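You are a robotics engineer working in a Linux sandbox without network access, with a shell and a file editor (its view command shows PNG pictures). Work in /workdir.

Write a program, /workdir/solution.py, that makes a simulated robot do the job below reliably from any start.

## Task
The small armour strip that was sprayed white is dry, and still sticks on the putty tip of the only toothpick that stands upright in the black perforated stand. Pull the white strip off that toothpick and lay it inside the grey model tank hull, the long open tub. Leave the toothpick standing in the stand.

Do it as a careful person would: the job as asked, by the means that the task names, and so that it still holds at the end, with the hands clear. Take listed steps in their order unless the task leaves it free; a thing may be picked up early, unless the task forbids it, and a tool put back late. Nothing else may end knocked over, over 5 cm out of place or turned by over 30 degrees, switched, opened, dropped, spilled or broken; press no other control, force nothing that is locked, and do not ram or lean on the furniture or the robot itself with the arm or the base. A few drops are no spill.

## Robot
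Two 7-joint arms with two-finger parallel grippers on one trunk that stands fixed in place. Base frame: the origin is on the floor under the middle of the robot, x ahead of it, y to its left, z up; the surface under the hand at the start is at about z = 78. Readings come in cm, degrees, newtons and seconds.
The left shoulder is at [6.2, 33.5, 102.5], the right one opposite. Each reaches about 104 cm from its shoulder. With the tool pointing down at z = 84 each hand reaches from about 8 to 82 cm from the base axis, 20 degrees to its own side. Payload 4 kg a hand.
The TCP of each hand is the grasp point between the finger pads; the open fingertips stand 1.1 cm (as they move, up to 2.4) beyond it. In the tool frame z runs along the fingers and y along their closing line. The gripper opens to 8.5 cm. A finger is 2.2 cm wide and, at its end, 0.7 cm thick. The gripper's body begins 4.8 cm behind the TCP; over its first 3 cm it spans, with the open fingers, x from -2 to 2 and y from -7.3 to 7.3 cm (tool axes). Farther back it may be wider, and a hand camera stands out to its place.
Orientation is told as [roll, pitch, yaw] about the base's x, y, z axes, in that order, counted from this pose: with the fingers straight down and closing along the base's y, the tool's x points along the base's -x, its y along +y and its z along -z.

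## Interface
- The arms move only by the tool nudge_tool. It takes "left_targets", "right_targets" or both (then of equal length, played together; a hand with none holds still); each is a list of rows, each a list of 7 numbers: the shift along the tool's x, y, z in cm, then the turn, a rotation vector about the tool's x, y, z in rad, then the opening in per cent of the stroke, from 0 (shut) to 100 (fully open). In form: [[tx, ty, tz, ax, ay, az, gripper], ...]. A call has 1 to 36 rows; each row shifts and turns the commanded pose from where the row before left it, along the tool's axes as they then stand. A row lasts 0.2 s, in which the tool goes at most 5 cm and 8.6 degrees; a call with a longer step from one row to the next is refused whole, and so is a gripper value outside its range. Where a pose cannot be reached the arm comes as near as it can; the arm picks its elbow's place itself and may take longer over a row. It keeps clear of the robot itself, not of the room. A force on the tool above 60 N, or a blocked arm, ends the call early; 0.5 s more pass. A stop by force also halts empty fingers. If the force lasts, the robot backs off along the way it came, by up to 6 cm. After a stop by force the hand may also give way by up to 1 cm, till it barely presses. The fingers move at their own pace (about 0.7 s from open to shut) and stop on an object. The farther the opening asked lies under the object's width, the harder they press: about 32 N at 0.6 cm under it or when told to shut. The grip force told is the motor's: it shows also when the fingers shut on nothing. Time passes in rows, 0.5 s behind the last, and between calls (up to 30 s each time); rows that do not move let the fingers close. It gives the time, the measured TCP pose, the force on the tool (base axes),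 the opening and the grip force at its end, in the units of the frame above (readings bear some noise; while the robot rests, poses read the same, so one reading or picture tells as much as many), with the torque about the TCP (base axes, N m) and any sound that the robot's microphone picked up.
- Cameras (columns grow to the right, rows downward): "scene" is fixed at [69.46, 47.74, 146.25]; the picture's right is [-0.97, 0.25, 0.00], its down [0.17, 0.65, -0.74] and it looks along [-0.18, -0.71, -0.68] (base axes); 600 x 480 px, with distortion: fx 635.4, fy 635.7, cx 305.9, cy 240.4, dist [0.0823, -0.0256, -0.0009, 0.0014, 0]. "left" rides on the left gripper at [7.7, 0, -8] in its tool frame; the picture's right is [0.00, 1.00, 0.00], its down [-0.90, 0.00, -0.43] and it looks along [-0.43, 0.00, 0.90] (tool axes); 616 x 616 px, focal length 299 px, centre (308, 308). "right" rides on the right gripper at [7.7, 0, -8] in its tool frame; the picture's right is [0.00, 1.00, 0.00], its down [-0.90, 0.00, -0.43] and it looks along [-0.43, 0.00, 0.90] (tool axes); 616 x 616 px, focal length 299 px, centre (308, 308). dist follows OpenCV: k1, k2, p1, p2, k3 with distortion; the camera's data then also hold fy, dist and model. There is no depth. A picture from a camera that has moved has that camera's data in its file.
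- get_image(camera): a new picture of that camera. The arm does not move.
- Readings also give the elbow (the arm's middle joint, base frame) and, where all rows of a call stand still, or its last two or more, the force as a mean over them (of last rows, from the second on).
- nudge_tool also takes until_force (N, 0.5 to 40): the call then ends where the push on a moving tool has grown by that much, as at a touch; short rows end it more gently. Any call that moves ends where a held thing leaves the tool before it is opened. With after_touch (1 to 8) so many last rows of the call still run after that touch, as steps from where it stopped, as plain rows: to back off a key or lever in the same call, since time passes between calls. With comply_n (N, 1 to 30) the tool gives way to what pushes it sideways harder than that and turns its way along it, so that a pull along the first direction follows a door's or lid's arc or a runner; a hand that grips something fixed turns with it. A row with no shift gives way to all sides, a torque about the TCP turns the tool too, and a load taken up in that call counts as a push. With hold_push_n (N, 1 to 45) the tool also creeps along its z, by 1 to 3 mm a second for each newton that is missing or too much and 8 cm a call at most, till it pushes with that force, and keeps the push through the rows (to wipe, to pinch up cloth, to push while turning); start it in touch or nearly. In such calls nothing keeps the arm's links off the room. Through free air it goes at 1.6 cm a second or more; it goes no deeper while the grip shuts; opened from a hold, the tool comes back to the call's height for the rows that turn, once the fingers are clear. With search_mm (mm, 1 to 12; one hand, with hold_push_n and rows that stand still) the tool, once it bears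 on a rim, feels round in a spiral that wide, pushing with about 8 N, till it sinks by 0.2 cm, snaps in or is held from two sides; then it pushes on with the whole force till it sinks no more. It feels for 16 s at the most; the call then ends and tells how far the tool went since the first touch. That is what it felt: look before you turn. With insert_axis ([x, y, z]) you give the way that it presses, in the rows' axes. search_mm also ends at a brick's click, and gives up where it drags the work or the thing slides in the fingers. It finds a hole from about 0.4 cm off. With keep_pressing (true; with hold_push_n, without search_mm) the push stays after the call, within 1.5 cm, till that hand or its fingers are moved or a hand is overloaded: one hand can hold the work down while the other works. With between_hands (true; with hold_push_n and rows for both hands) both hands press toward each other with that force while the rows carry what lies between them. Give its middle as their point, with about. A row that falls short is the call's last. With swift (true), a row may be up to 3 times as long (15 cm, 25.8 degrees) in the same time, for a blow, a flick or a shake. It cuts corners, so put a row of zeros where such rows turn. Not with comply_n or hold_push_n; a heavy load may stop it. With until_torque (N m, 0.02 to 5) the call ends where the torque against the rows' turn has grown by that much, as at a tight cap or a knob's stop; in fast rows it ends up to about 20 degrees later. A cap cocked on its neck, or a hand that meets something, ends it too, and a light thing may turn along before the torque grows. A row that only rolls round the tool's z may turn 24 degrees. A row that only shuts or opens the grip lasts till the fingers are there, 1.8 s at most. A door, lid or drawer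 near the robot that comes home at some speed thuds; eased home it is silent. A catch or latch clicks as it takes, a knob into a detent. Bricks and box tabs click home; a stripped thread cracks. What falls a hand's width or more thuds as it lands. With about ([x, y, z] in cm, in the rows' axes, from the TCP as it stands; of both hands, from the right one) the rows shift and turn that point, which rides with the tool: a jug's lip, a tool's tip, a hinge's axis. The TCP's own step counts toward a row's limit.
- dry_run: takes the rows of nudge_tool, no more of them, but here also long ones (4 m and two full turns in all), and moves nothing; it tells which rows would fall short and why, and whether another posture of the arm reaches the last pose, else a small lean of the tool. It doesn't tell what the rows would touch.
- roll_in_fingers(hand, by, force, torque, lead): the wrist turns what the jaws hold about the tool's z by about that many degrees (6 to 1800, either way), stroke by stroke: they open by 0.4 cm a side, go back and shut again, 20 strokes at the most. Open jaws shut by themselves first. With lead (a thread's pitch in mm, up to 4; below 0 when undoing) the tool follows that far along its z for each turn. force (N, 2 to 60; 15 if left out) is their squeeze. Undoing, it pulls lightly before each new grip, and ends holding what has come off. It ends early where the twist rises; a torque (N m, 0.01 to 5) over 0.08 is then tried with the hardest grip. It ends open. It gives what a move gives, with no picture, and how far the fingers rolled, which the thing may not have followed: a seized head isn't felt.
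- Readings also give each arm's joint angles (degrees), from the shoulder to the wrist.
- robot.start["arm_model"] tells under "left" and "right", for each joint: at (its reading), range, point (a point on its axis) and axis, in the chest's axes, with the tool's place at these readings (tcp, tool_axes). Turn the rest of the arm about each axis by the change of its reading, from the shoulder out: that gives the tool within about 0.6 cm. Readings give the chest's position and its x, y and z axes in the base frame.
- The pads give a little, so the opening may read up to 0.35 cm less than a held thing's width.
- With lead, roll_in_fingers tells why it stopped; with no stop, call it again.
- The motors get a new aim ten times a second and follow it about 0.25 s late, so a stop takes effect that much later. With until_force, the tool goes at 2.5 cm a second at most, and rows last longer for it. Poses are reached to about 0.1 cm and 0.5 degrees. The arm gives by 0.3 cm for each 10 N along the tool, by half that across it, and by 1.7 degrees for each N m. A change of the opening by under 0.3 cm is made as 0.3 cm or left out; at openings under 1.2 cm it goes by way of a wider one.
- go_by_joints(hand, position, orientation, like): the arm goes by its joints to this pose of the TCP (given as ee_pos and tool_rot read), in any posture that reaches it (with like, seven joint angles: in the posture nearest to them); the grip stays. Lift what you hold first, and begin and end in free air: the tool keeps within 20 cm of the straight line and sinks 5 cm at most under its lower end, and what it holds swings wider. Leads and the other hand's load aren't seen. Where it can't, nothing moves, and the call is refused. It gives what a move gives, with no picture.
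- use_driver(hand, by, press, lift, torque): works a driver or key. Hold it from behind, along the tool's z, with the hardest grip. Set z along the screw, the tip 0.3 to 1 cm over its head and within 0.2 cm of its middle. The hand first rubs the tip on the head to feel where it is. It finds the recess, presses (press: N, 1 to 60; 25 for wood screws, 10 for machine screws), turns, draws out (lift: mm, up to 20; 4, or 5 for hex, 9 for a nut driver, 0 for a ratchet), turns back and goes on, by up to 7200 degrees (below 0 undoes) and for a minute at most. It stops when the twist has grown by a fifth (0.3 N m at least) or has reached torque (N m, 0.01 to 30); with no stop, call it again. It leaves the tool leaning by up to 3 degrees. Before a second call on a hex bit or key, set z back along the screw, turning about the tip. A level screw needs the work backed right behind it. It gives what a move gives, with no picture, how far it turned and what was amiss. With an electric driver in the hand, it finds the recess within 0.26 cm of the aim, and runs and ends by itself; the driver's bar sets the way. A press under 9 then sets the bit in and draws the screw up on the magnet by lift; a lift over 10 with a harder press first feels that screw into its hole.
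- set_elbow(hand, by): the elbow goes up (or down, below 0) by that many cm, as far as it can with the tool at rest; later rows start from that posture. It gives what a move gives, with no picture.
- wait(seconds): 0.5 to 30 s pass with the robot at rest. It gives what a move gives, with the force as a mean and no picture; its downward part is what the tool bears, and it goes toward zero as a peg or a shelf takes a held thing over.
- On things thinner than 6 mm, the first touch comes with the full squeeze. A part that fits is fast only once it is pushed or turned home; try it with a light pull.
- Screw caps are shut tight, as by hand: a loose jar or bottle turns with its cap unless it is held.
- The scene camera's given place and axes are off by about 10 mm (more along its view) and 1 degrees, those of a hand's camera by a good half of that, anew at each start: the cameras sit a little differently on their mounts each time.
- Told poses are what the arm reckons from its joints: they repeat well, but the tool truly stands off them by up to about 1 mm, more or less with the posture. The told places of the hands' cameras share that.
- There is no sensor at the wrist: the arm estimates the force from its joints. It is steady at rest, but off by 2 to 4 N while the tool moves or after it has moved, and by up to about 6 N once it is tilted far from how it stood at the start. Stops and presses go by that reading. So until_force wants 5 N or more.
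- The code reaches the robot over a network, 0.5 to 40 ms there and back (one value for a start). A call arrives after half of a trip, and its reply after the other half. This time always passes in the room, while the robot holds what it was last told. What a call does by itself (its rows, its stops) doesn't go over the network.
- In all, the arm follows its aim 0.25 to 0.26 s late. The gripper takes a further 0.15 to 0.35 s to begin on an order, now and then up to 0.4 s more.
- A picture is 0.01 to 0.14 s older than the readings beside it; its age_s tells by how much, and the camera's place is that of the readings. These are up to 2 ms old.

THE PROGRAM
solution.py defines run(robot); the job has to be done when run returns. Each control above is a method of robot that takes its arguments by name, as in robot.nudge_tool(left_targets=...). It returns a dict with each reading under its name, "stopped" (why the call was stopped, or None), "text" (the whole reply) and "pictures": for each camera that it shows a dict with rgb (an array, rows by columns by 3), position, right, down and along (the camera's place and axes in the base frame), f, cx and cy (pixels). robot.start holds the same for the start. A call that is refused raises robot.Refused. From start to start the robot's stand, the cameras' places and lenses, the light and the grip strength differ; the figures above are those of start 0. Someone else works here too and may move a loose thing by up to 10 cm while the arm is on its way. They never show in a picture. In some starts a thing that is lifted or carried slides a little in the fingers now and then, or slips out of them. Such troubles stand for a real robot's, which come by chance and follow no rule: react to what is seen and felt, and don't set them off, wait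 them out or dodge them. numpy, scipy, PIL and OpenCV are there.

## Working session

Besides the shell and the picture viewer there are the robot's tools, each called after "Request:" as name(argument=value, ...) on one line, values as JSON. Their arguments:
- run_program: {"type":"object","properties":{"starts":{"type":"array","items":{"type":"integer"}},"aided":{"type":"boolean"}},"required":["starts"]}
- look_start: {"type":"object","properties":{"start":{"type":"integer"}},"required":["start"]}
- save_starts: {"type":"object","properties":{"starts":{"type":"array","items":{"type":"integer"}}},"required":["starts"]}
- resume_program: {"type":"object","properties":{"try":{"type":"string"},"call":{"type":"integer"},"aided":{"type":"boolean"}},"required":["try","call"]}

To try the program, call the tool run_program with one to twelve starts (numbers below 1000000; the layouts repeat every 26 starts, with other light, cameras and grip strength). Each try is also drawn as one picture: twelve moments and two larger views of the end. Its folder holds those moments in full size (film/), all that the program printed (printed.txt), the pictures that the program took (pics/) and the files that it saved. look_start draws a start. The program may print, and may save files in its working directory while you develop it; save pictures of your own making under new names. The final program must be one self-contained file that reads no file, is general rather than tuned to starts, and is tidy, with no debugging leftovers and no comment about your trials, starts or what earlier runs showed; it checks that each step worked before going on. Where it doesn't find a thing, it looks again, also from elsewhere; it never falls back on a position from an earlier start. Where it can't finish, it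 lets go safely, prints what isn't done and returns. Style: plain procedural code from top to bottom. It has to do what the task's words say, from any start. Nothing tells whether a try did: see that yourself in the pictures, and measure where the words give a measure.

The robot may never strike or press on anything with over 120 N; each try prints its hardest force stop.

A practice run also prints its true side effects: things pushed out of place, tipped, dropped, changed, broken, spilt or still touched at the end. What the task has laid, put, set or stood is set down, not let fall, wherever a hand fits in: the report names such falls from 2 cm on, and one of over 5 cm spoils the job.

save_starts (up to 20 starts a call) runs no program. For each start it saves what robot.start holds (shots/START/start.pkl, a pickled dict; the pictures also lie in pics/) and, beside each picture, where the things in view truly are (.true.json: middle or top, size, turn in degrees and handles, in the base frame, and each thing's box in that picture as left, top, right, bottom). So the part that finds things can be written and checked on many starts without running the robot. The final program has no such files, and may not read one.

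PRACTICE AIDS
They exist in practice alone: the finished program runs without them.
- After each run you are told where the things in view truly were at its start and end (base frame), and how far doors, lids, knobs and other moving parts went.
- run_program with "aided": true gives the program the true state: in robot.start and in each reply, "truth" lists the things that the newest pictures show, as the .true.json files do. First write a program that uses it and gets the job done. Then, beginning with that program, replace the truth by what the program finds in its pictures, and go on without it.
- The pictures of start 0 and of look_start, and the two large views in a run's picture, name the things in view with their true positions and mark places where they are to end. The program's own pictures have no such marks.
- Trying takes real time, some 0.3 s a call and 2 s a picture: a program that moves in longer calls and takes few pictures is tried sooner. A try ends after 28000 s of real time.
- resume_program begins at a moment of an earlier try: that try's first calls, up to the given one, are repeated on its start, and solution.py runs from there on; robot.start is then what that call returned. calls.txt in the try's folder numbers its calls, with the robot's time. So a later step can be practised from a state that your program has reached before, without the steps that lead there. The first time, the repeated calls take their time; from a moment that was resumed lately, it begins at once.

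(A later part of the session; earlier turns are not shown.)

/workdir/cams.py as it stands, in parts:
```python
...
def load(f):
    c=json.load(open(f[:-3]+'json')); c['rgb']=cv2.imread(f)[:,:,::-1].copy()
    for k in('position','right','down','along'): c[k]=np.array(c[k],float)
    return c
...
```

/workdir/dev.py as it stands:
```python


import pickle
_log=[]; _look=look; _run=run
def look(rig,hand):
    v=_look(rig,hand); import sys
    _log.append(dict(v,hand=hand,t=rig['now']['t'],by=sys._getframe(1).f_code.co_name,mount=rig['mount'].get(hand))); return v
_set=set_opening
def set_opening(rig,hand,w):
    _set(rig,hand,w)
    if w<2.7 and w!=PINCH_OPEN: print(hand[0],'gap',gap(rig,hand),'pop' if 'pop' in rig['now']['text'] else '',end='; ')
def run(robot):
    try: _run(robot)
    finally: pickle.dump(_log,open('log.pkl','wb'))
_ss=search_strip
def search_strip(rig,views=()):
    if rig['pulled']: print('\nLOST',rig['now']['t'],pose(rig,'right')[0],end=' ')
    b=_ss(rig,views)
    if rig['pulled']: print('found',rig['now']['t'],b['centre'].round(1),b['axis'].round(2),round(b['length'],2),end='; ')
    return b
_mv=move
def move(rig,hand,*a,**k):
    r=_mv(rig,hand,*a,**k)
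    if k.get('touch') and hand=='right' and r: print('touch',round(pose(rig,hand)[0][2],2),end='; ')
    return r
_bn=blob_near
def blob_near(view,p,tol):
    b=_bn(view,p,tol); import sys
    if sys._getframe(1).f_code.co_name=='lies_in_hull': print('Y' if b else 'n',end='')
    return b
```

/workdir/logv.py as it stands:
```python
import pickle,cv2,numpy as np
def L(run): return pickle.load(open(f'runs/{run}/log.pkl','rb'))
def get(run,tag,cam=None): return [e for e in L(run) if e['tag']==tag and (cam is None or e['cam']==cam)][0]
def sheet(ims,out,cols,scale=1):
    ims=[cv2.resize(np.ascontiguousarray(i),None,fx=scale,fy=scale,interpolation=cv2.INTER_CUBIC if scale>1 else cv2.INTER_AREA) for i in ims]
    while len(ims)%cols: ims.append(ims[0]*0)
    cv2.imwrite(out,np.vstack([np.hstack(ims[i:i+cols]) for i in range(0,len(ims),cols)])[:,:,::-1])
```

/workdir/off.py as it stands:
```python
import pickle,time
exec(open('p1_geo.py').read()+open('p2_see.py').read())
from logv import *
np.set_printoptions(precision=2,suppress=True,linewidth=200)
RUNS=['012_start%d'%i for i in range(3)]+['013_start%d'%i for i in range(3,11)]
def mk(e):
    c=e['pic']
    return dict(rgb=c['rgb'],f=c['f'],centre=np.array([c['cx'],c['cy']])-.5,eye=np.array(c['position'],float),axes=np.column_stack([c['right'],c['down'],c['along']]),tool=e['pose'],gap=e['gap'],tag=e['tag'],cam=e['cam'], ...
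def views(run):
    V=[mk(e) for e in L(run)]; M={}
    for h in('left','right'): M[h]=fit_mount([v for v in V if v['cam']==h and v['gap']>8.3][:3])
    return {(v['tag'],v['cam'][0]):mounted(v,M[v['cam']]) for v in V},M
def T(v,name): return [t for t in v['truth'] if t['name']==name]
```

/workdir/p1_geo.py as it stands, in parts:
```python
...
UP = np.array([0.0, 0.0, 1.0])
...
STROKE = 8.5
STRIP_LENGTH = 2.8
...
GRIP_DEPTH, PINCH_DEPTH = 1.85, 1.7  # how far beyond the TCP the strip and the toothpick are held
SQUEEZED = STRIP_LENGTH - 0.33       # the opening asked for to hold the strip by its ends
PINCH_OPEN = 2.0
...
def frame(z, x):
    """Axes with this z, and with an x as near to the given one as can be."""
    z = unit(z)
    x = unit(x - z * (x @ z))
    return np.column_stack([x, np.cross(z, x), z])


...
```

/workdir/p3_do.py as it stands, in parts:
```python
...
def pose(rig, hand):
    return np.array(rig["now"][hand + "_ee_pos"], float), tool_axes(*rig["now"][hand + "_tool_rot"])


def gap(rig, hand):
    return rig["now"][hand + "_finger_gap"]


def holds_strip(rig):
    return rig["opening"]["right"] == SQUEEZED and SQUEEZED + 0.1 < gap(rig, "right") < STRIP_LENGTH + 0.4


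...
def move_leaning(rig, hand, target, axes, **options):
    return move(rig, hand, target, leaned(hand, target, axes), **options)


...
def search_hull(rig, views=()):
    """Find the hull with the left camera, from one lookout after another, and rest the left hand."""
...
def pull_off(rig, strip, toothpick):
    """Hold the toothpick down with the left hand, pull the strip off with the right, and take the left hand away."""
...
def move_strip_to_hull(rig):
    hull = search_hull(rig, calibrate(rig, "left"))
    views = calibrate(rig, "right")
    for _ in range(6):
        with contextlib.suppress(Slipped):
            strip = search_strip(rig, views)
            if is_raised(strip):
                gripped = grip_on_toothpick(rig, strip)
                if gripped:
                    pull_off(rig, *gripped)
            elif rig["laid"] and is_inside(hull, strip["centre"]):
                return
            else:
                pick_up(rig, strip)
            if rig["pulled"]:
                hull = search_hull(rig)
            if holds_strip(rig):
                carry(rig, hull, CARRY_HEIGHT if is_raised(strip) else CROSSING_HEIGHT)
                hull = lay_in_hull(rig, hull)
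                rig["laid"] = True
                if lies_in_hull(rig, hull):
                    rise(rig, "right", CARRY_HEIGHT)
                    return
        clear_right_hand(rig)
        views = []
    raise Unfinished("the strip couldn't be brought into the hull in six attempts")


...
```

View /workdir/runs/022_start17/film.png

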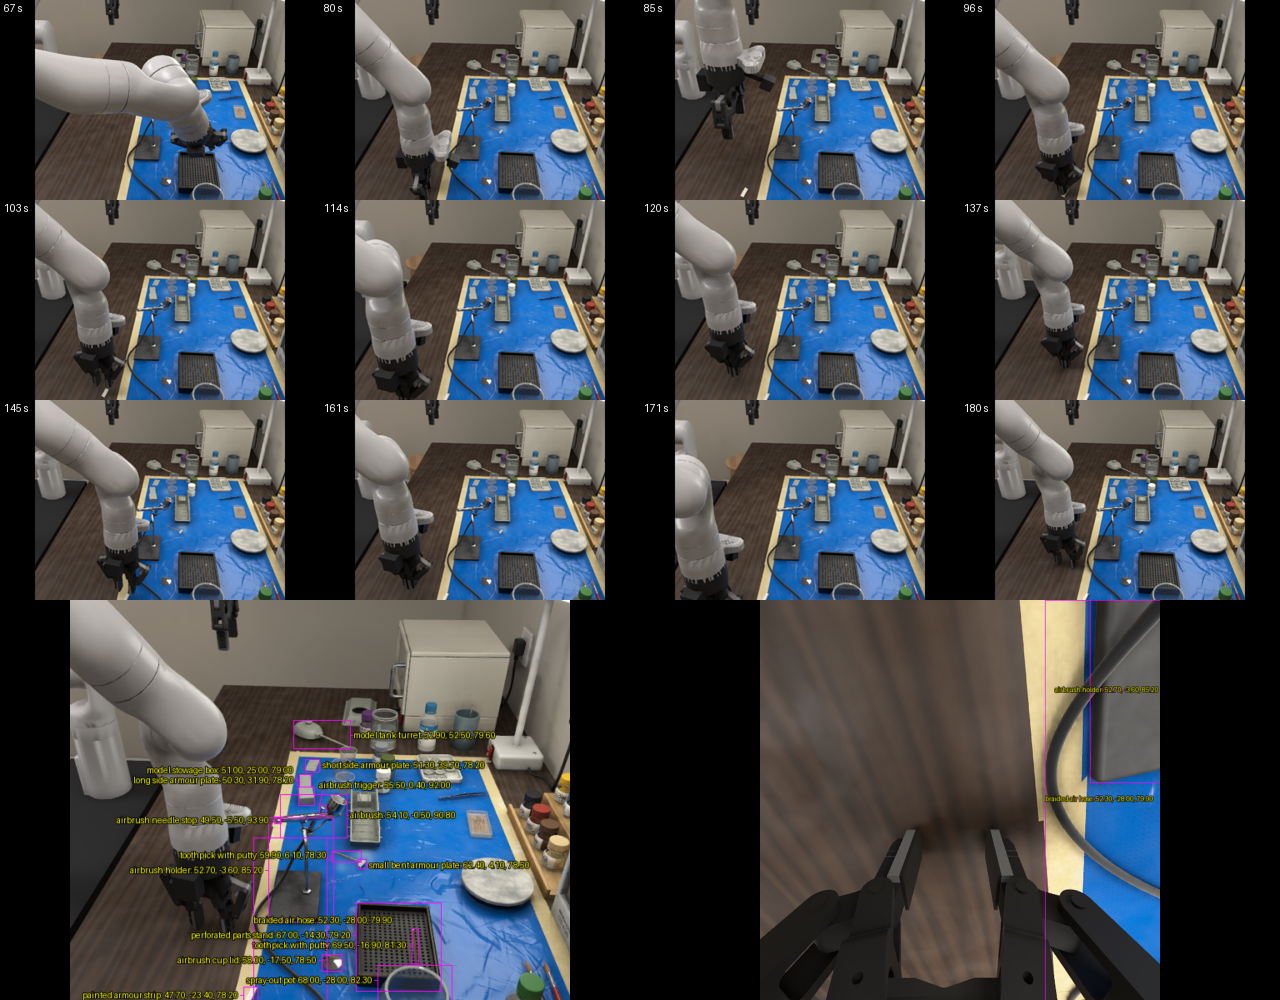

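```bash
cd /workdir && ls runs/021_start17/film runs/018_start17/film runs/020_start17/film; cat runs/021_start17/calls.txt | tail -3
```

```text
runs/018_start17/film:
00_71s.png
01_71s.png
02_71s.png
03_71s.png
04_71s.png
05_71s.png
06_72s.png
07_72s.png
08_72s.png
09_72s.png
10_72s.png
11_72s.png

runs/020_start17/film:
00_67s.png
01_67s.png
02_73s.png
03_73s.png
04_73s.png
05_79s.png
06_79s.png
07_84s.png
08_84s.png
09_84s.png
10_85s.png
11_85s.png

runs/021_start17/film:
00_67s.png
01_67s.png
02_67s.png
03_67s.png
04_67s.png
05_67s.png
06_72s.png
07_72s.png
08_72s.png
09_72s.png
10_72s.png
11_72s.png
41 67.4 s nudge_tool
42 70.7 s nudge_tool
43 71.9 s nudge_tool
```

View /workdir/runs/021_start17/film.png

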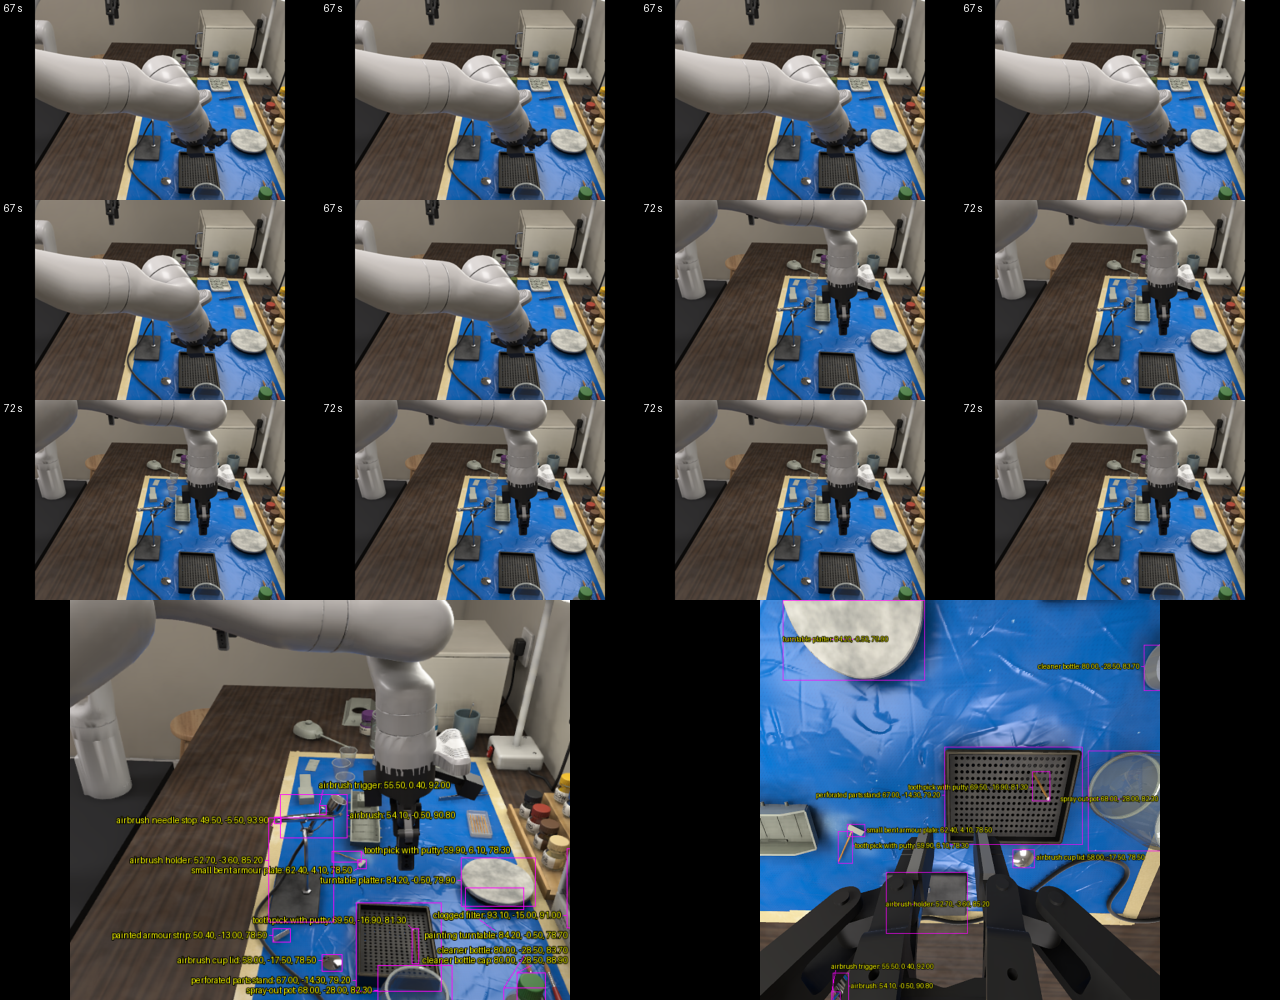

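```bash
cd /workdir && cat > x1.py <<'EOF'

import pickle
def tr(r):
    return [t for t in r.get('truth',[]) if 'strip' in t['name']]
def run(robot):
    rig = {"robot": robot, "now": robot.start, "opening": {"left": STROKE, "right": SQUEEZED}, "mount": {}}
    np.set_printoptions(precision=2,suppress=True,linewidth=200)
    last=None
    for k in range(40):
        im=robot.get_image(camera='right')
        p,a=pose(rig,'right')
        ts=tr(im) or tr(robot.get_image(camera='scene'))
        rel=a.T@(np.array(ts[0]['centre'])-p) if ts else np.zeros(3)
        if last is None or np.linalg.norm(rel-last)>0.14 or k==39:
            print(k,rig['now']['t'],p,gap(rig,'right'),rel,[(t['centre'],t['yaw'],t['tilt']) for t in ts],'x',a[:,0],'z',a[:,2],rig['now']['stopped']); last=rel
        if gap(rig,'right')<2.55: break
        goal=np.array([70,0,92.]) if k<2 else np.array([70,8 if (k//2)%2 else -8,92.])
        d=a.T@(goal-p); d=d*min(1,9/np.linalg.norm(d))/3
        rig['now']=robot.nudge_tool(right_targets=[[*map(float,d),0,0,0,100*SQUEEZED/STROKE]]*3)
EOF
cat p1_geo.py p2_see.py p3_do.py x1.py > solution.py
python - <<'EOF'
exec(open('/workdir/off.py').read())
D=pickle.load(open('views.pkl','rb'))
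for run,(V,M) in (D.items() if isinstance(D,dict) else D):
    out=[]
    for (tag,c),v in V.items():
        if c=='r' and 2.55<v['gap']<2.9:
            t=T(v,'painted armour strip')
            if t: out.append((tag,(v['tool'][1].T@(np.array(t[0]['centre'])-v['tool'][0])).round(1).tolist()))
    print(run,out)
EOF
```

```text
Traceback (most recent call last):
  File "<stdin>", line 3, in <module>
ValueError: too many values to unpack (expected 2)
```

Request:
resume_program(try="016_start17", call=41, aided=true)

```text
start 17: the program ran to its end; ended at 76 s after 15 calls; force stops 0; side effects: none; picture: runs/023_start17/film.png
truly, at the start (base frame, cm): toothpick with putty middle [69.5, -16.9, 81.3], turned -10.0 degrees; airbrush trigger middle [55.5, 0.4, 92.0], turned to -0.0 degrees (shut 0.0, open 22.0); airbrush middle [54.1, -0.5, 90.8], turned -134.0 degrees; airbrush needle stop middle [49.5, -5.5, 93.9], turned to 0.0 degrees (shut 0.0, open 270.0); model stowage box middle [51.0, 25.0, 79.0], turned -80.0 degrees; model tank hull middle [63.0, 17.4, 79.6], turned -90.0 degrees; mixing cup middle [59.0, 28.5, 80.0], turned -90.0 degrees; toothpick with putty middle [59.9, 6.1, 78.3], turned 59.0 degrees; paint jar cap middle [67.0, 29.5, 82.6], turned -98.0 degrees; small bent armour plate middle [62.4, 4.1, 78.5], turned 59.0 degrees; long side armour plate middle [50.3, 31.9, 78.2], turned -84.0 degrees; mixing cup middle [58.0, 34.5, 80.0], turned -90.0 degrees; braided air hose middle [52.3, -28.0, 79.9]; paint jar middle [67.0, 29.5, 80.5], turned -98.0 degrees; airbrush holder middle [52.7, -3.6, 85.2], turned -90.0 degrees; paint jar cap middle [68.2, 35.3, 82.6], turned -86.0 degrees
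truly, at the end (base frame, cm): toothpick with putty middle [69.4, -17.0, 81.3], turned -16.0 degrees; airbrush trigger middle [55.5, 0.4, 92.0], turned to -0.0 degrees (shut 0.0, open 22.0); airbrush middle [54.1, -0.5, 90.8], turned -134.0 degrees; small bent armour plate middle [62.4, 4.1, 78.5], turned 59.0 degrees; toothpick with putty middle [59.9, 6.1, 78.3], turned 59.0 degrees; turntable platter middle [84.2, -0.5, 79.9], turned to 0.0 degrees (shut 0.0, open 360.0); perforated parts stand middle [67.0, -14.3, 79.2], turned -90.0 degrees; painting turntable middle [84.2, -0.5, 78.7], turned -90.0 degrees; painted armour strip middle [67.8, -15.4, 79.4], turned -51.0 degrees; airbrush needle stop middle [49.5, -5.5, 93.9], turned to 0.0 degrees (shut 0.0, open 270.0); airbrush holder middle [52.7, -3.6, 85.2], turned -90.0 degrees; model tank hull middle [63.0, 17.4, 79.6], turned -90.0 degrees; airbrush cup lid middle [58.0, -17.5, 78.5], turned -90.0 degrees; toothpick middle [83.7, 17.6, 78.6], turned -4.0 degrees; toothpick middle [84.2, 17.5, 78.6], turned -4.0 degrees; paint jar cap middle [94.7, 5.1, 83.7], turned -90.0 degrees
truly, parts that move: airbrush trigger turns from 0 (shut) to 22 (open) degrees: -0 at the start, -0 to -0 on the way, -0 at the end; airbrush needle stop turns from 0 (shut) to 270 (open) degrees: 0 at the start, 0 to 0 on the way, 0 at the end; pressure knob turns from 0 (shut) to 300 (open) degrees: 150 at the start, 150 to 150 on the way, 150 at the end; turntable platter turns from 0 (shut) to 360 (open) degrees: 0 at the start, 0 to 0 on the way, 0 at the end; extractor switch turns from -12 (shut) to 12 (open) degrees: -12 at the start, -12 to -12 on the way, -12 at the end
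0 67.4 [ 67.32 -17.26  91.96] 2.75 [ 0.06 -0.04  1.81] [([67.8, -16.3, 90.5], -10.0, 12)] x [-0.01  0.85  0.52] z [ 0.28  0.5  -0.82] None
1 68.5 [68.75 -8.41 92.02] 2.73 [-0.22 -0.01  1.59] [([69.2, -7.8, 90.6], -19.0, 8)] x [-0.01  0.86  0.52] z [ 0.29  0.5  -0.82] None
7 76.4 [70.01 -0.5  92.  ] 2.49 [-19.23  -3.34   2.16] [([67.8, -15.4, 79.4], -51.0, 118)] x [-0.02  0.85  0.52] z [ 0.29  0.5  -0.82] stopped in row 3 (right hand): the held thing left the tool; the commanded pose is now the measured one
```

```bash
cd /workdir && python - <<'EOF'
exec(open('/workdir/off.py').read())
for run in RUNS:
    out=[]
    for e in L(run):
        if e['cam']=='right' and 2.55<e['gap']<2.9:
            t=[t for t in e['truth'] if 'strip' in t['name']]
            p,a=e['pose']
            if t:
                ay=np.degrees(np.arctan2(a[1,1],a[0,1]))
                out.append((e['tag'],e['gap'],(a.T@(np.array(t[0]['centre'])-p)).round(1).tolist(),round((t[0]['yaw']-ay+90)%180-90)))
    print(run,out)
import glob
for d in sorted(glob.glob('runs/01[456]*')):
    V=L(d[5:]); print(d,[(v['by'][:6],v['gap']) for v in V if v['hand']=='right' and v['gap']<3], open(d+'/printed.txt').read()[:12])
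EOF
```

```text
012_start0 [('gripped', 2.81, [0.1, 0.1, 2.0], 0), ('pulled', 2.81, [0.0, 0.1, 2.0], 0), ('turned', 2.81, [0.3, 0.1, 2.0], -1), ('lane', 2.81, [0.3, 0.1, 2.0], -1), ('over', 2.81, [0.3, 0.1, 2.0], 0), ('down', 2.81, [0.3, 0.1, 2.0], -1)]
012_start1 [('gripped', 2.75, [0.0, 0.1, 1.9], 0), ('pulled', 2.75, [0.0, 0.0, 1.9], 0), ('turned', 2.75, [0.1, 0.0, 1.9], 0), ('lane', 2.75, [0.2, -0.0, 1.9], 0), ('over', 2.75, [0.2, 0.0, 1.9], 0), ('down', 2.75, [0.1, 0.0, 1.9], 0)]
012_start2 [('gripped', 2.76, [0.0, -0.0, 1.9], 0), ('pulled', 2.76, [0.1, 0.0, 1.9], 0), ('turned', 2.76, [0.0, -0.1, 1.9], 0), ('lane', 2.76, [0.1, 0.0, 1.8], 2), ('over', 2.76, [0.1, 0.0, 1.9], 1), ('down', 2.76, [-0.0, 0.0, 1.8], 1)]
013_start3 [('gripped', 2.77, [0.0, 0.0, 1.8], 0), ('pulled', 2.77, [0.0, -0.0, 1.8], 0), ('turned', 2.77, [0.0, -0.0, 1.8], 0), ('lane', 2.77, [0.1, 0.0, 1.9], 0), ('over', 2.77, [0.1, -0.0, 1.8], 0), ('down', 2.77, [-0.0, -0.0, 1.8], 0)]
013_start4 [('gripped', 2.75, [0.1, 0.0, 1.9], 0), ('pulled', 2.75, [0.0, 0.1, 1.9], 0), ('turned', 2.75, [0.1, -0.0, 1.9], 0), ('lane', 2.75, [0.1, 0.0, 1.9], 0), ('over', 2.75, [0.1, 0.0, 1.9], 0), ('down', 2.75, [0.1, 0.0, 1.8], 0)]
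013_start5 [('gripped', 2.76, [0.0, 0.1, 1.8], 0), ('pulled', 2.76, [0.1, 0.1, 1.8], 0), ('turned', 2.76, [0.1, -0.1, 1.8], 0), ('lane', 2.76, [0.1, -0.0, 1.8], -1), ('over', 2.76, [0.0, -0.1, 1.7], -1), ('down', 2.76, [0.1, -0.1, 1.7], -1)]
013_start6 [('gripped', 2.76, [-0.1, -0.0, 1.9], 1), ('pulled', 2.76, [-0.1, -0.0, 1.9], 1), ('turned', 2.76, [-0.1, 0.1, 1.9], 2), ('lane', 2.76, [0.0, 0.0, 2.0], 2), ('over', 2.71, [-0.2, 0.1, 1.6], 13), ('down', 2.71, [-0.2, 0.1, 1.6], 13)]
013_start7 [('gripped', 2.75, [0.1, -0.0, 1.8], 0), ('pulled', 2.75, [0.0, -0.0, 1.9], 0), ('turned', 2.75, [0.1, 0.1, 1.9], 0), ('lane', 2.75, [0.0, 0.0, 1.9], 0), ('over', 2.75, [0.1, 0.0, 1.9], 0), ('down', 2.75, [0.1, -0.0, 1.9], 0)]
013_start8 [('gripped', 2.76, [0.0, -0.1, 1.8], 0), ('pulled', 2.76, [0.1, -0.0, 1.9], 1), ('turned', 2.76, [-0.0, -0.0, 1.9], 1), ('lane', 2.76, [-0.1, 0.0, 1.9], 2), ('over', 2.76, [-0.0, -0.1, 1.9], 1), ('down', 2.76, [-0.1, -0.0, 1.9], 1)]
013_start9 [('gripped', 2.75, [0.0, -0.0, 1.9], 0), ('pulled', 2.75, [0.1, 0.0, 2.0], 1), ('turned', 2.75, [0.1, 0.0, 1.9], 2)]
013_start10 [('gripped', 2.77, [-0.0, -0.0, 1.9], 0), ('pulled', 2.77, [0.0, 0.0, 1.9], 1), ('turned', 2.77, [-0.0, -0.1, 2.0], 1), ('lane', 2.77, [-0.0, -0.0, 1.9], 1), ('over', 2.77, [-0.1, -0.1, 1.9], 0), ('down', 2.77, [-0.0, 0.0, 1.9], 0)]
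runs/014_start0 [('lay_in', 2.77)] r gap 2.77 ;
runs/014_start1 [('lay_in', 2.75)] r gap 2.75 ;
runs/014_start2 [('lay_in', 2.76)] r gap 2.76 ;
runs/015_start6 [('lay_in', 2.76)] r gap 2.76 ;
runs/015_start9 [('lay_in', 2.75)] r gap 2.75 ;
runs/016_start11 [] r gap 2.76 ;
runs/016_start12 [('lay_in', 2.76)] r gap 2.76 ;
runs/016_start13 [('lay_in', 2.76)] r gap 2.76 ;
runs/016_start14 [('lay_in', 2.77)] r gap 2.77 ;
runs/016_start15 [('lay_in', 2.77)] r gap 2.77 ;
runs/016_start16 [('lay_in', 2.77)] r gap 2.77 ;
runs/016_start17 [] r gap 2.75 ;
runs/016_start9 [('lay_in', 2.75)] r gap 2.75 ;
```

```bash
cd /workdir && python - <<'EOF'
s=open('p1_geo.py').read()
s=s.replace("SQUEEZED = STRIP_LENGTH - 0.33 ","SQUEEZED = STRIP_LENGTH - 0.12 ")
open('p1_geo.py','w').write(s)
s=open('p3_do.py').read()
s=s.replace('''SQUEEZED and SQUEEZED + 0.1 < gap(rig, "right") < STRIP_LENGTH + 0.4''','''SQUEEZED and rig["now"]["right_grasp_force"] > 1.0 and gap(rig, "right") < STRIP_LENGTH + 0.4''')
s=s.replace('''                    pull_off(rig, *gripped)
''','''                    pull_off(rig, *gripped)
                    hull = search_hull(rig)
''').replace('''            if rig["pulled"]:
                hull = search_hull(rig)
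''','')
open('p3_do.py','w').write(s)
s=open('dev.py').read()
s=s.replace("print(hand[0],'gap',gap(rig,hand),","print(hand[0],'gap',gap(rig,hand),rig['now'][hand+'_grasp_force'],")
open('dev.py','w').write(s)
EOF
cat p1_geo.py p2_see.py p3_do.py dev.py > solution.py
```

```text
(no output)
```

Request:
run_program(starts=[17])

```text
start 17: the program ran to its end; ended at 114 s after 72 calls; force stops 0; side effects: stick was pushed out of place; picture: runs/024_start17/film.png
truly, at the start (base frame, cm): toothpick with putty middle [69.5, -16.9, 81.3], turned -10.0 degrees; airbrush trigger middle [55.5, 0.4, 92.0], turned to -0.0 degrees (shut 0.0, open 22.0); airbrush middle [54.1, -0.5, 90.8], turned -134.0 degrees; airbrush needle stop middle [49.5, -5.5, 93.9], turned to 0.0 degrees (shut 0.0, open 270.0); model stowage box middle [51.0, 25.0, 79.0], turned -80.0 degrees; model tank hull middle [63.0, 17.4, 79.6], turned -90.0 degrees; mixing cup middle [59.0, 28.5, 80.0], turned -90.0 degrees; toothpick with putty middle [59.9, 6.1, 78.3], turned 59.0 degrees; paint jar cap middle [67.0, 29.5, 82.6], turned -98.0 degrees; small bent armour plate middle [62.4, 4.1, 78.5], turned 59.0 degrees; long side armour plate middle [50.3, 31.9, 78.2], turned -84.0 degrees; mixing cup middle [58.0, 34.5, 80.0], turned -90.0 degrees; braided air hose middle [52.3, -28.0, 79.9]; paint jar middle [67.0, 29.5, 80.5], turned -98.0 degrees; airbrush holder middle [52.7, -3.6, 85.2], turned -90.0 degrees; paint jar cap middle [68.2, 35.3, 82.6], turned -86.0 degrees
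truly, at the end (base frame, cm): toothpick with putty middle [62.3, 14.2, 80.2], turned 172.0 degrees; painted armour strip middle [63.2, 15.5, 78.5], turned 94.0 degrees; model tank hull middle [63.1, 17.4, 79.6], turned -90.0 degrees; airbrush trigger middle [55.5, 0.4, 92.0], turned to -0.0 degrees (shut 0.0, open 22.0); airbrush middle [54.1, -0.5, 90.8], turned -134.0 degrees; toothpick with putty middle [59.9, 6.1, 78.3], turned 59.0 degrees; small bent armour plate middle [62.4, 4.1, 78.5], turned 59.0 degrees; paint jar cap middle [67.0, 29.5, 82.6], turned -98.0 degrees; mixing cup middle [59.0, 28.5, 80.0], turned -90.0 degrees; model stowage box middle [51.0, 25.0, 79.0], turned -80.0 degrees; paint jar middle [67.0, 29.5, 80.5], turned -98.0 degrees; mixing cup middle [58.0, 34.5, 80.0], turned -90.0 degrees; airbrush needle stop middle [49.5, -5.5, 93.9], turned to 0.0 degrees (shut 0.0, open 270.0); paint jar cap middle [68.2, 35.3, 82.6], turned -86.0 degrees; long side armour plate middle [50.3, 31.9, 78.2], turned -84.0 degrees; paint jar middle [68.2, 35.3, 80.5], turned -86.0 degrees
truly, parts that move: airbrush trigger turns from 0 (shut) to 22 (open) degrees: -0 at the start, -0 to -0 on the way, -0 at the end; airbrush needle stop turns from 0 (shut) to 270 (open) degrees: 0 at the start, 0 to 0 on the way, 0 at the end; pressure knob turns from 0 (shut) to 300 (open) degrees: 150 at the start, 150 to 150 on the way, 150 at the end; compressor switch turns from -12 (shut) to 12 (open) degrees: 12 at the start, 12 to 12 on the way, 12 at the end; turntable platter turns from 0 (shut) to 360 (open) degrees: 0 at the start, 0 to 0 on the way, 0 at the end; extractor switch turns from -12 (shut) to 12 (open) degrees: -12 at the start, -12 to -12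 on the way, -12 at the end
r gap 2.75 1.1 ; l gap 0.2 24.0 pop; 
LOST 69.0 [ 67.23 -17.31 102.03] found 72.6 [ 69.5 -15.4  79.3] [-0.13 -0.96  0.24] 2.75; touch 81.52; r gap 2.75 2.2 ; touch 81.01; nnYThe strip lies in the hull.
```

```bash
cd /workdir && python - <<'EOF'
from logv import *
V=L('024_start17')
for i,v in enumerate(V): print(i,v['hand'],v['by'],v['t'],v['tool'][0].round(1),v['gap'])
ims=[v['rgb'] for v in V[6:]][:12]
sheet([i[180:560,120:500] for i in ims],'m1.png',4,1.25)
EOF
```

```text
0 left calibrate 0.9 [ 53.   16.1 106. ] 8.53
1 left calibrate 2.3 [ 50.  24. 106.] 8.53
2 right calibrate 9.4 [ 58. -30. 106.] 8.53
3 right calibrate 11.2 [ 58. -18. 106.] 8.53
4 right grip_on_toothpick 19.2 [ 67.  -13.1  89. ] 8.53
5 right grip_on_toothpick 22.2 [ 71.5 -13.8  88.9] 8.53
6 right grip_on_toothpick 26.2 [ 67.7 -19.   88.3] 4.41
7 left sight_toothpick 40.6 [ 69.6 -11.7  84. ] 2.03
8 left sight_toothpick 51.8 [ 69.7 -10.8  84.4] 2.0
9 left search_hull 62.2 [ 53.  16. 106.] 8.47
10 right search_strip 71.0 [ 58.  -30.  106.1] 8.53
11 right search_strip 72.6 [ 58.1 -18.  105.9] 8.53
12 right pick_up 81.0 [ 69.4 -15.4  92.3] 4.23
13 right pick_up 84.0 [ 69.5 -15.5  86.8] 4.23
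14 right lay_in_hull 101.1 [62.7 15.9 86.5] 2.75
15 right lies_in_hull 109.6 [62.4 15.1 83.5] 3.83
16 right lies_in_hull 111.2 [61.9 14.9 86.6] 3.83
17 right lies_in_hull 113.0 [61.4 14.8 89.4] 3.83
```

View /workdir/m1.png

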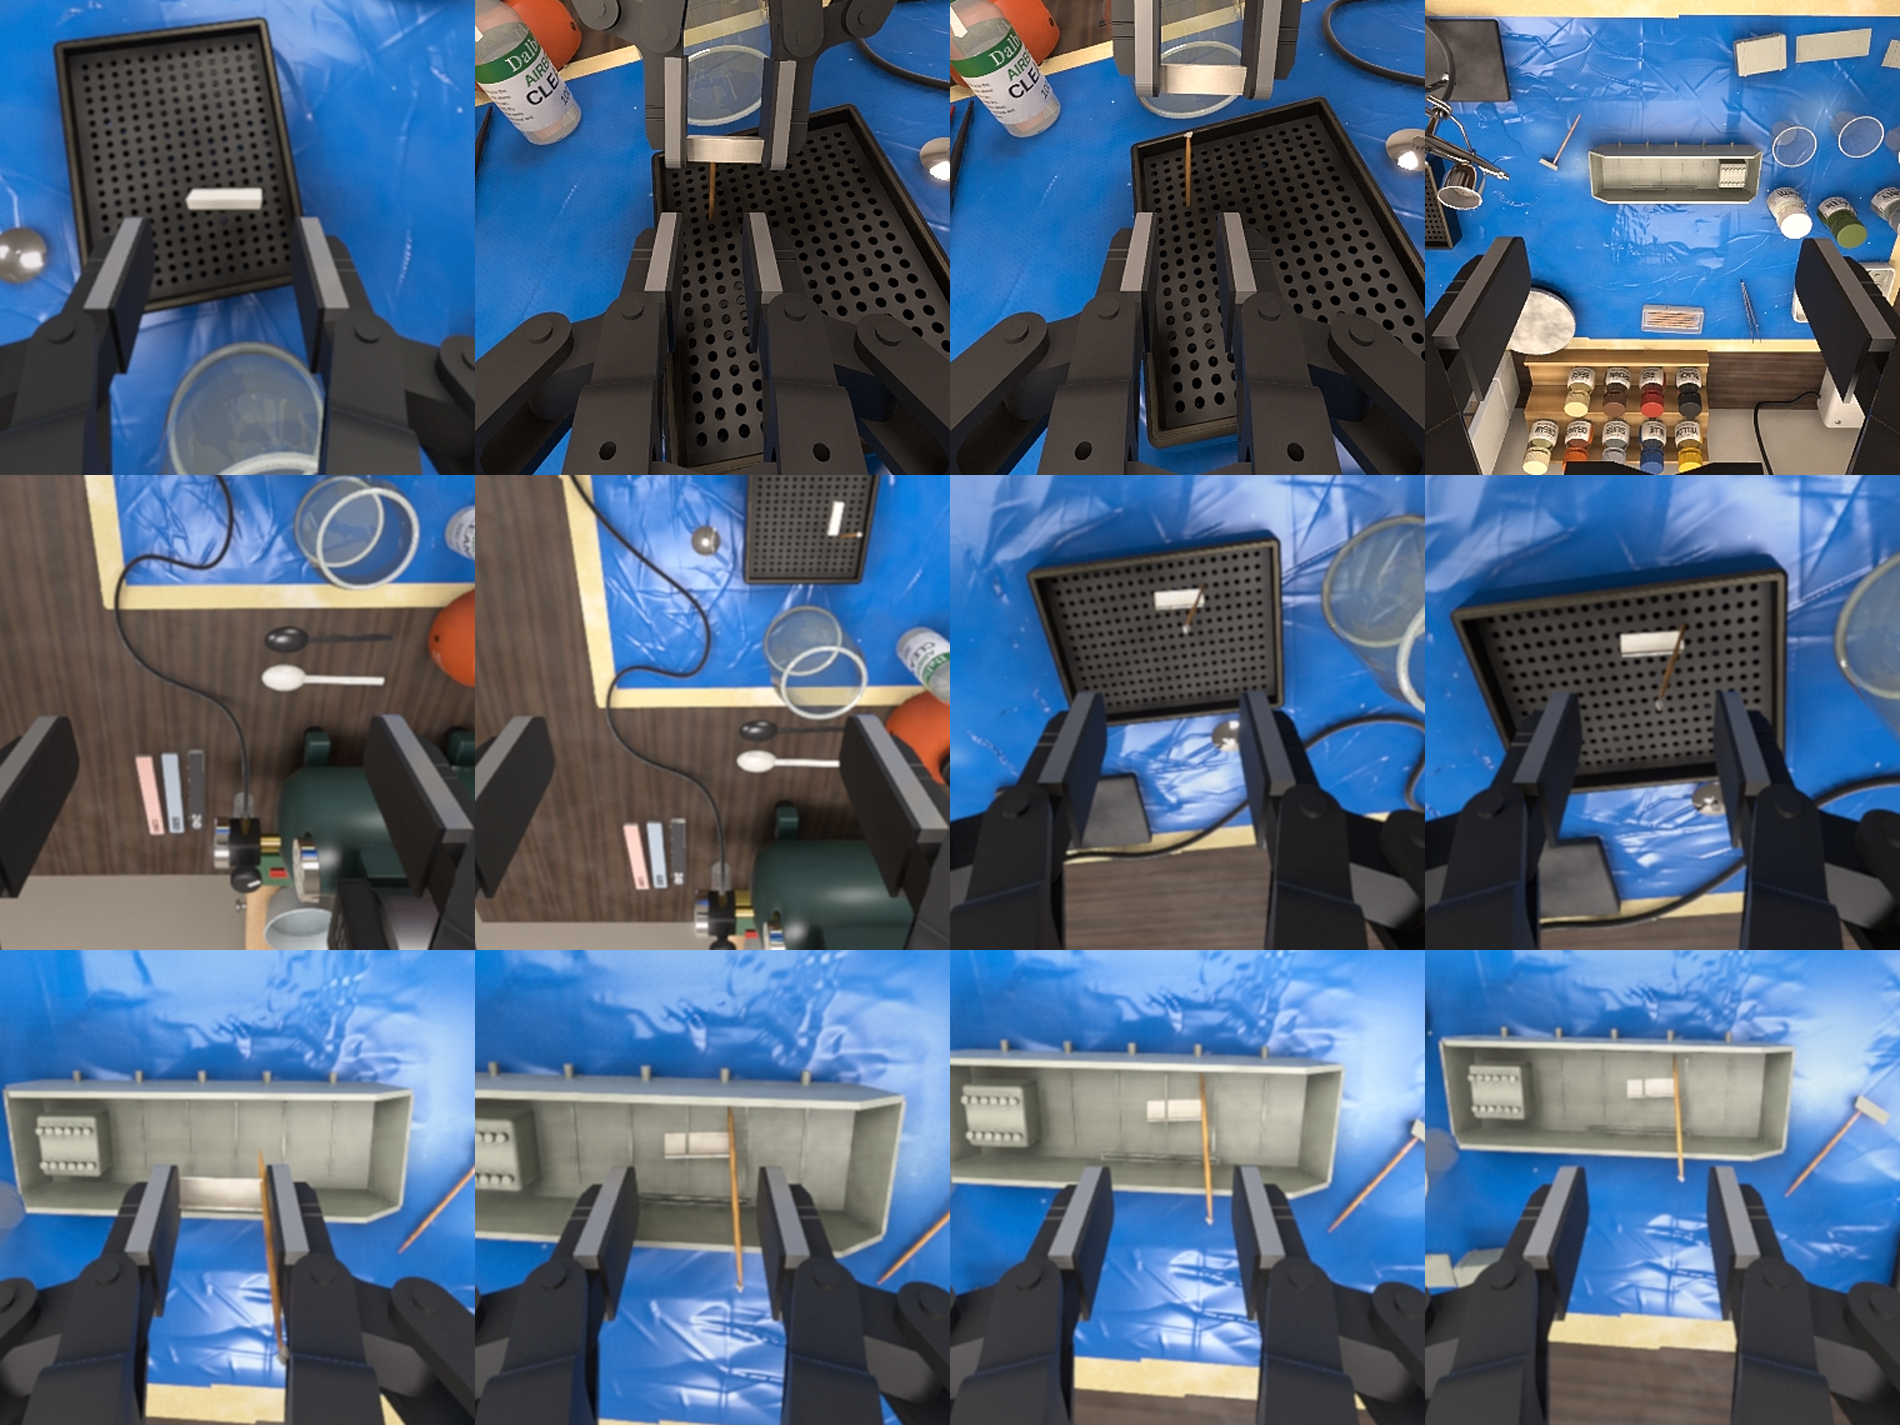

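```bash
cd /workdir && sed -i 's/SQUEEZED = STRIP_LENGTH - 0.12 /SQUEEZED = STRIP_LENGTH - 0.19 /' p1_geo.py && cat > x1.py <<'EOF'

import pickle
def tr(r):
    return [t for t in r.get('truth',[]) if 'strip' in t['name']]
def carry(rig,hull,height):
    robot=rig['robot']
    np.set_printoptions(precision=2,suppress=True,linewidth=200)
    last=None
    p0=pose(rig,'right')[0]
    A=frame(-UP,np.array([1.,0,0]))
    goals=[p0+[0,8,1]]+[np.array([p0[0],p0[1]+y,90]) for y in (16,24,16,10,18,24,16,10,18,24,16,10,18,24,16,10,18,24)]
    print('force',rig['now']['right_grasp_force'])
    for k,g in enumerate([None]+goals):
        gone=False
        try:
            if g is not None: move_leaning(rig,'right',g,A if k>1 else pose(rig,'right')[1])
        except Slipped: gone=True; robot.wait(seconds=1)
        im=robot.get_image(camera='right')
        p,a=pose(rig,'right')
        ts=tr(im) or tr(robot.get_image(camera='scene'))
        rel=a.T@(np.array(ts[0]['centre'])-p) if ts else np.zeros(3)
        if last is None or np.linalg.norm(rel-last)>0.14 or k==len(goals):
            print(k,rig['now']['t'],p,gap(rig,'right'),rig['now']['right_grasp_force'],rel,[(t['centre'],t['yaw'],t['tilt']) for t in ts],'x',a[:,0],gone); last=rel
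        if gone or rig['now']['right_grasp_force']<0.5: break
    raise SystemExit
_r=run
def run(robot):
    try: _r(robot)
    except SystemExit: pass
EOF
cat p1_geo.py p2_see.py p3_do.py x1.py > solution.py
```

```text
(no output)
```

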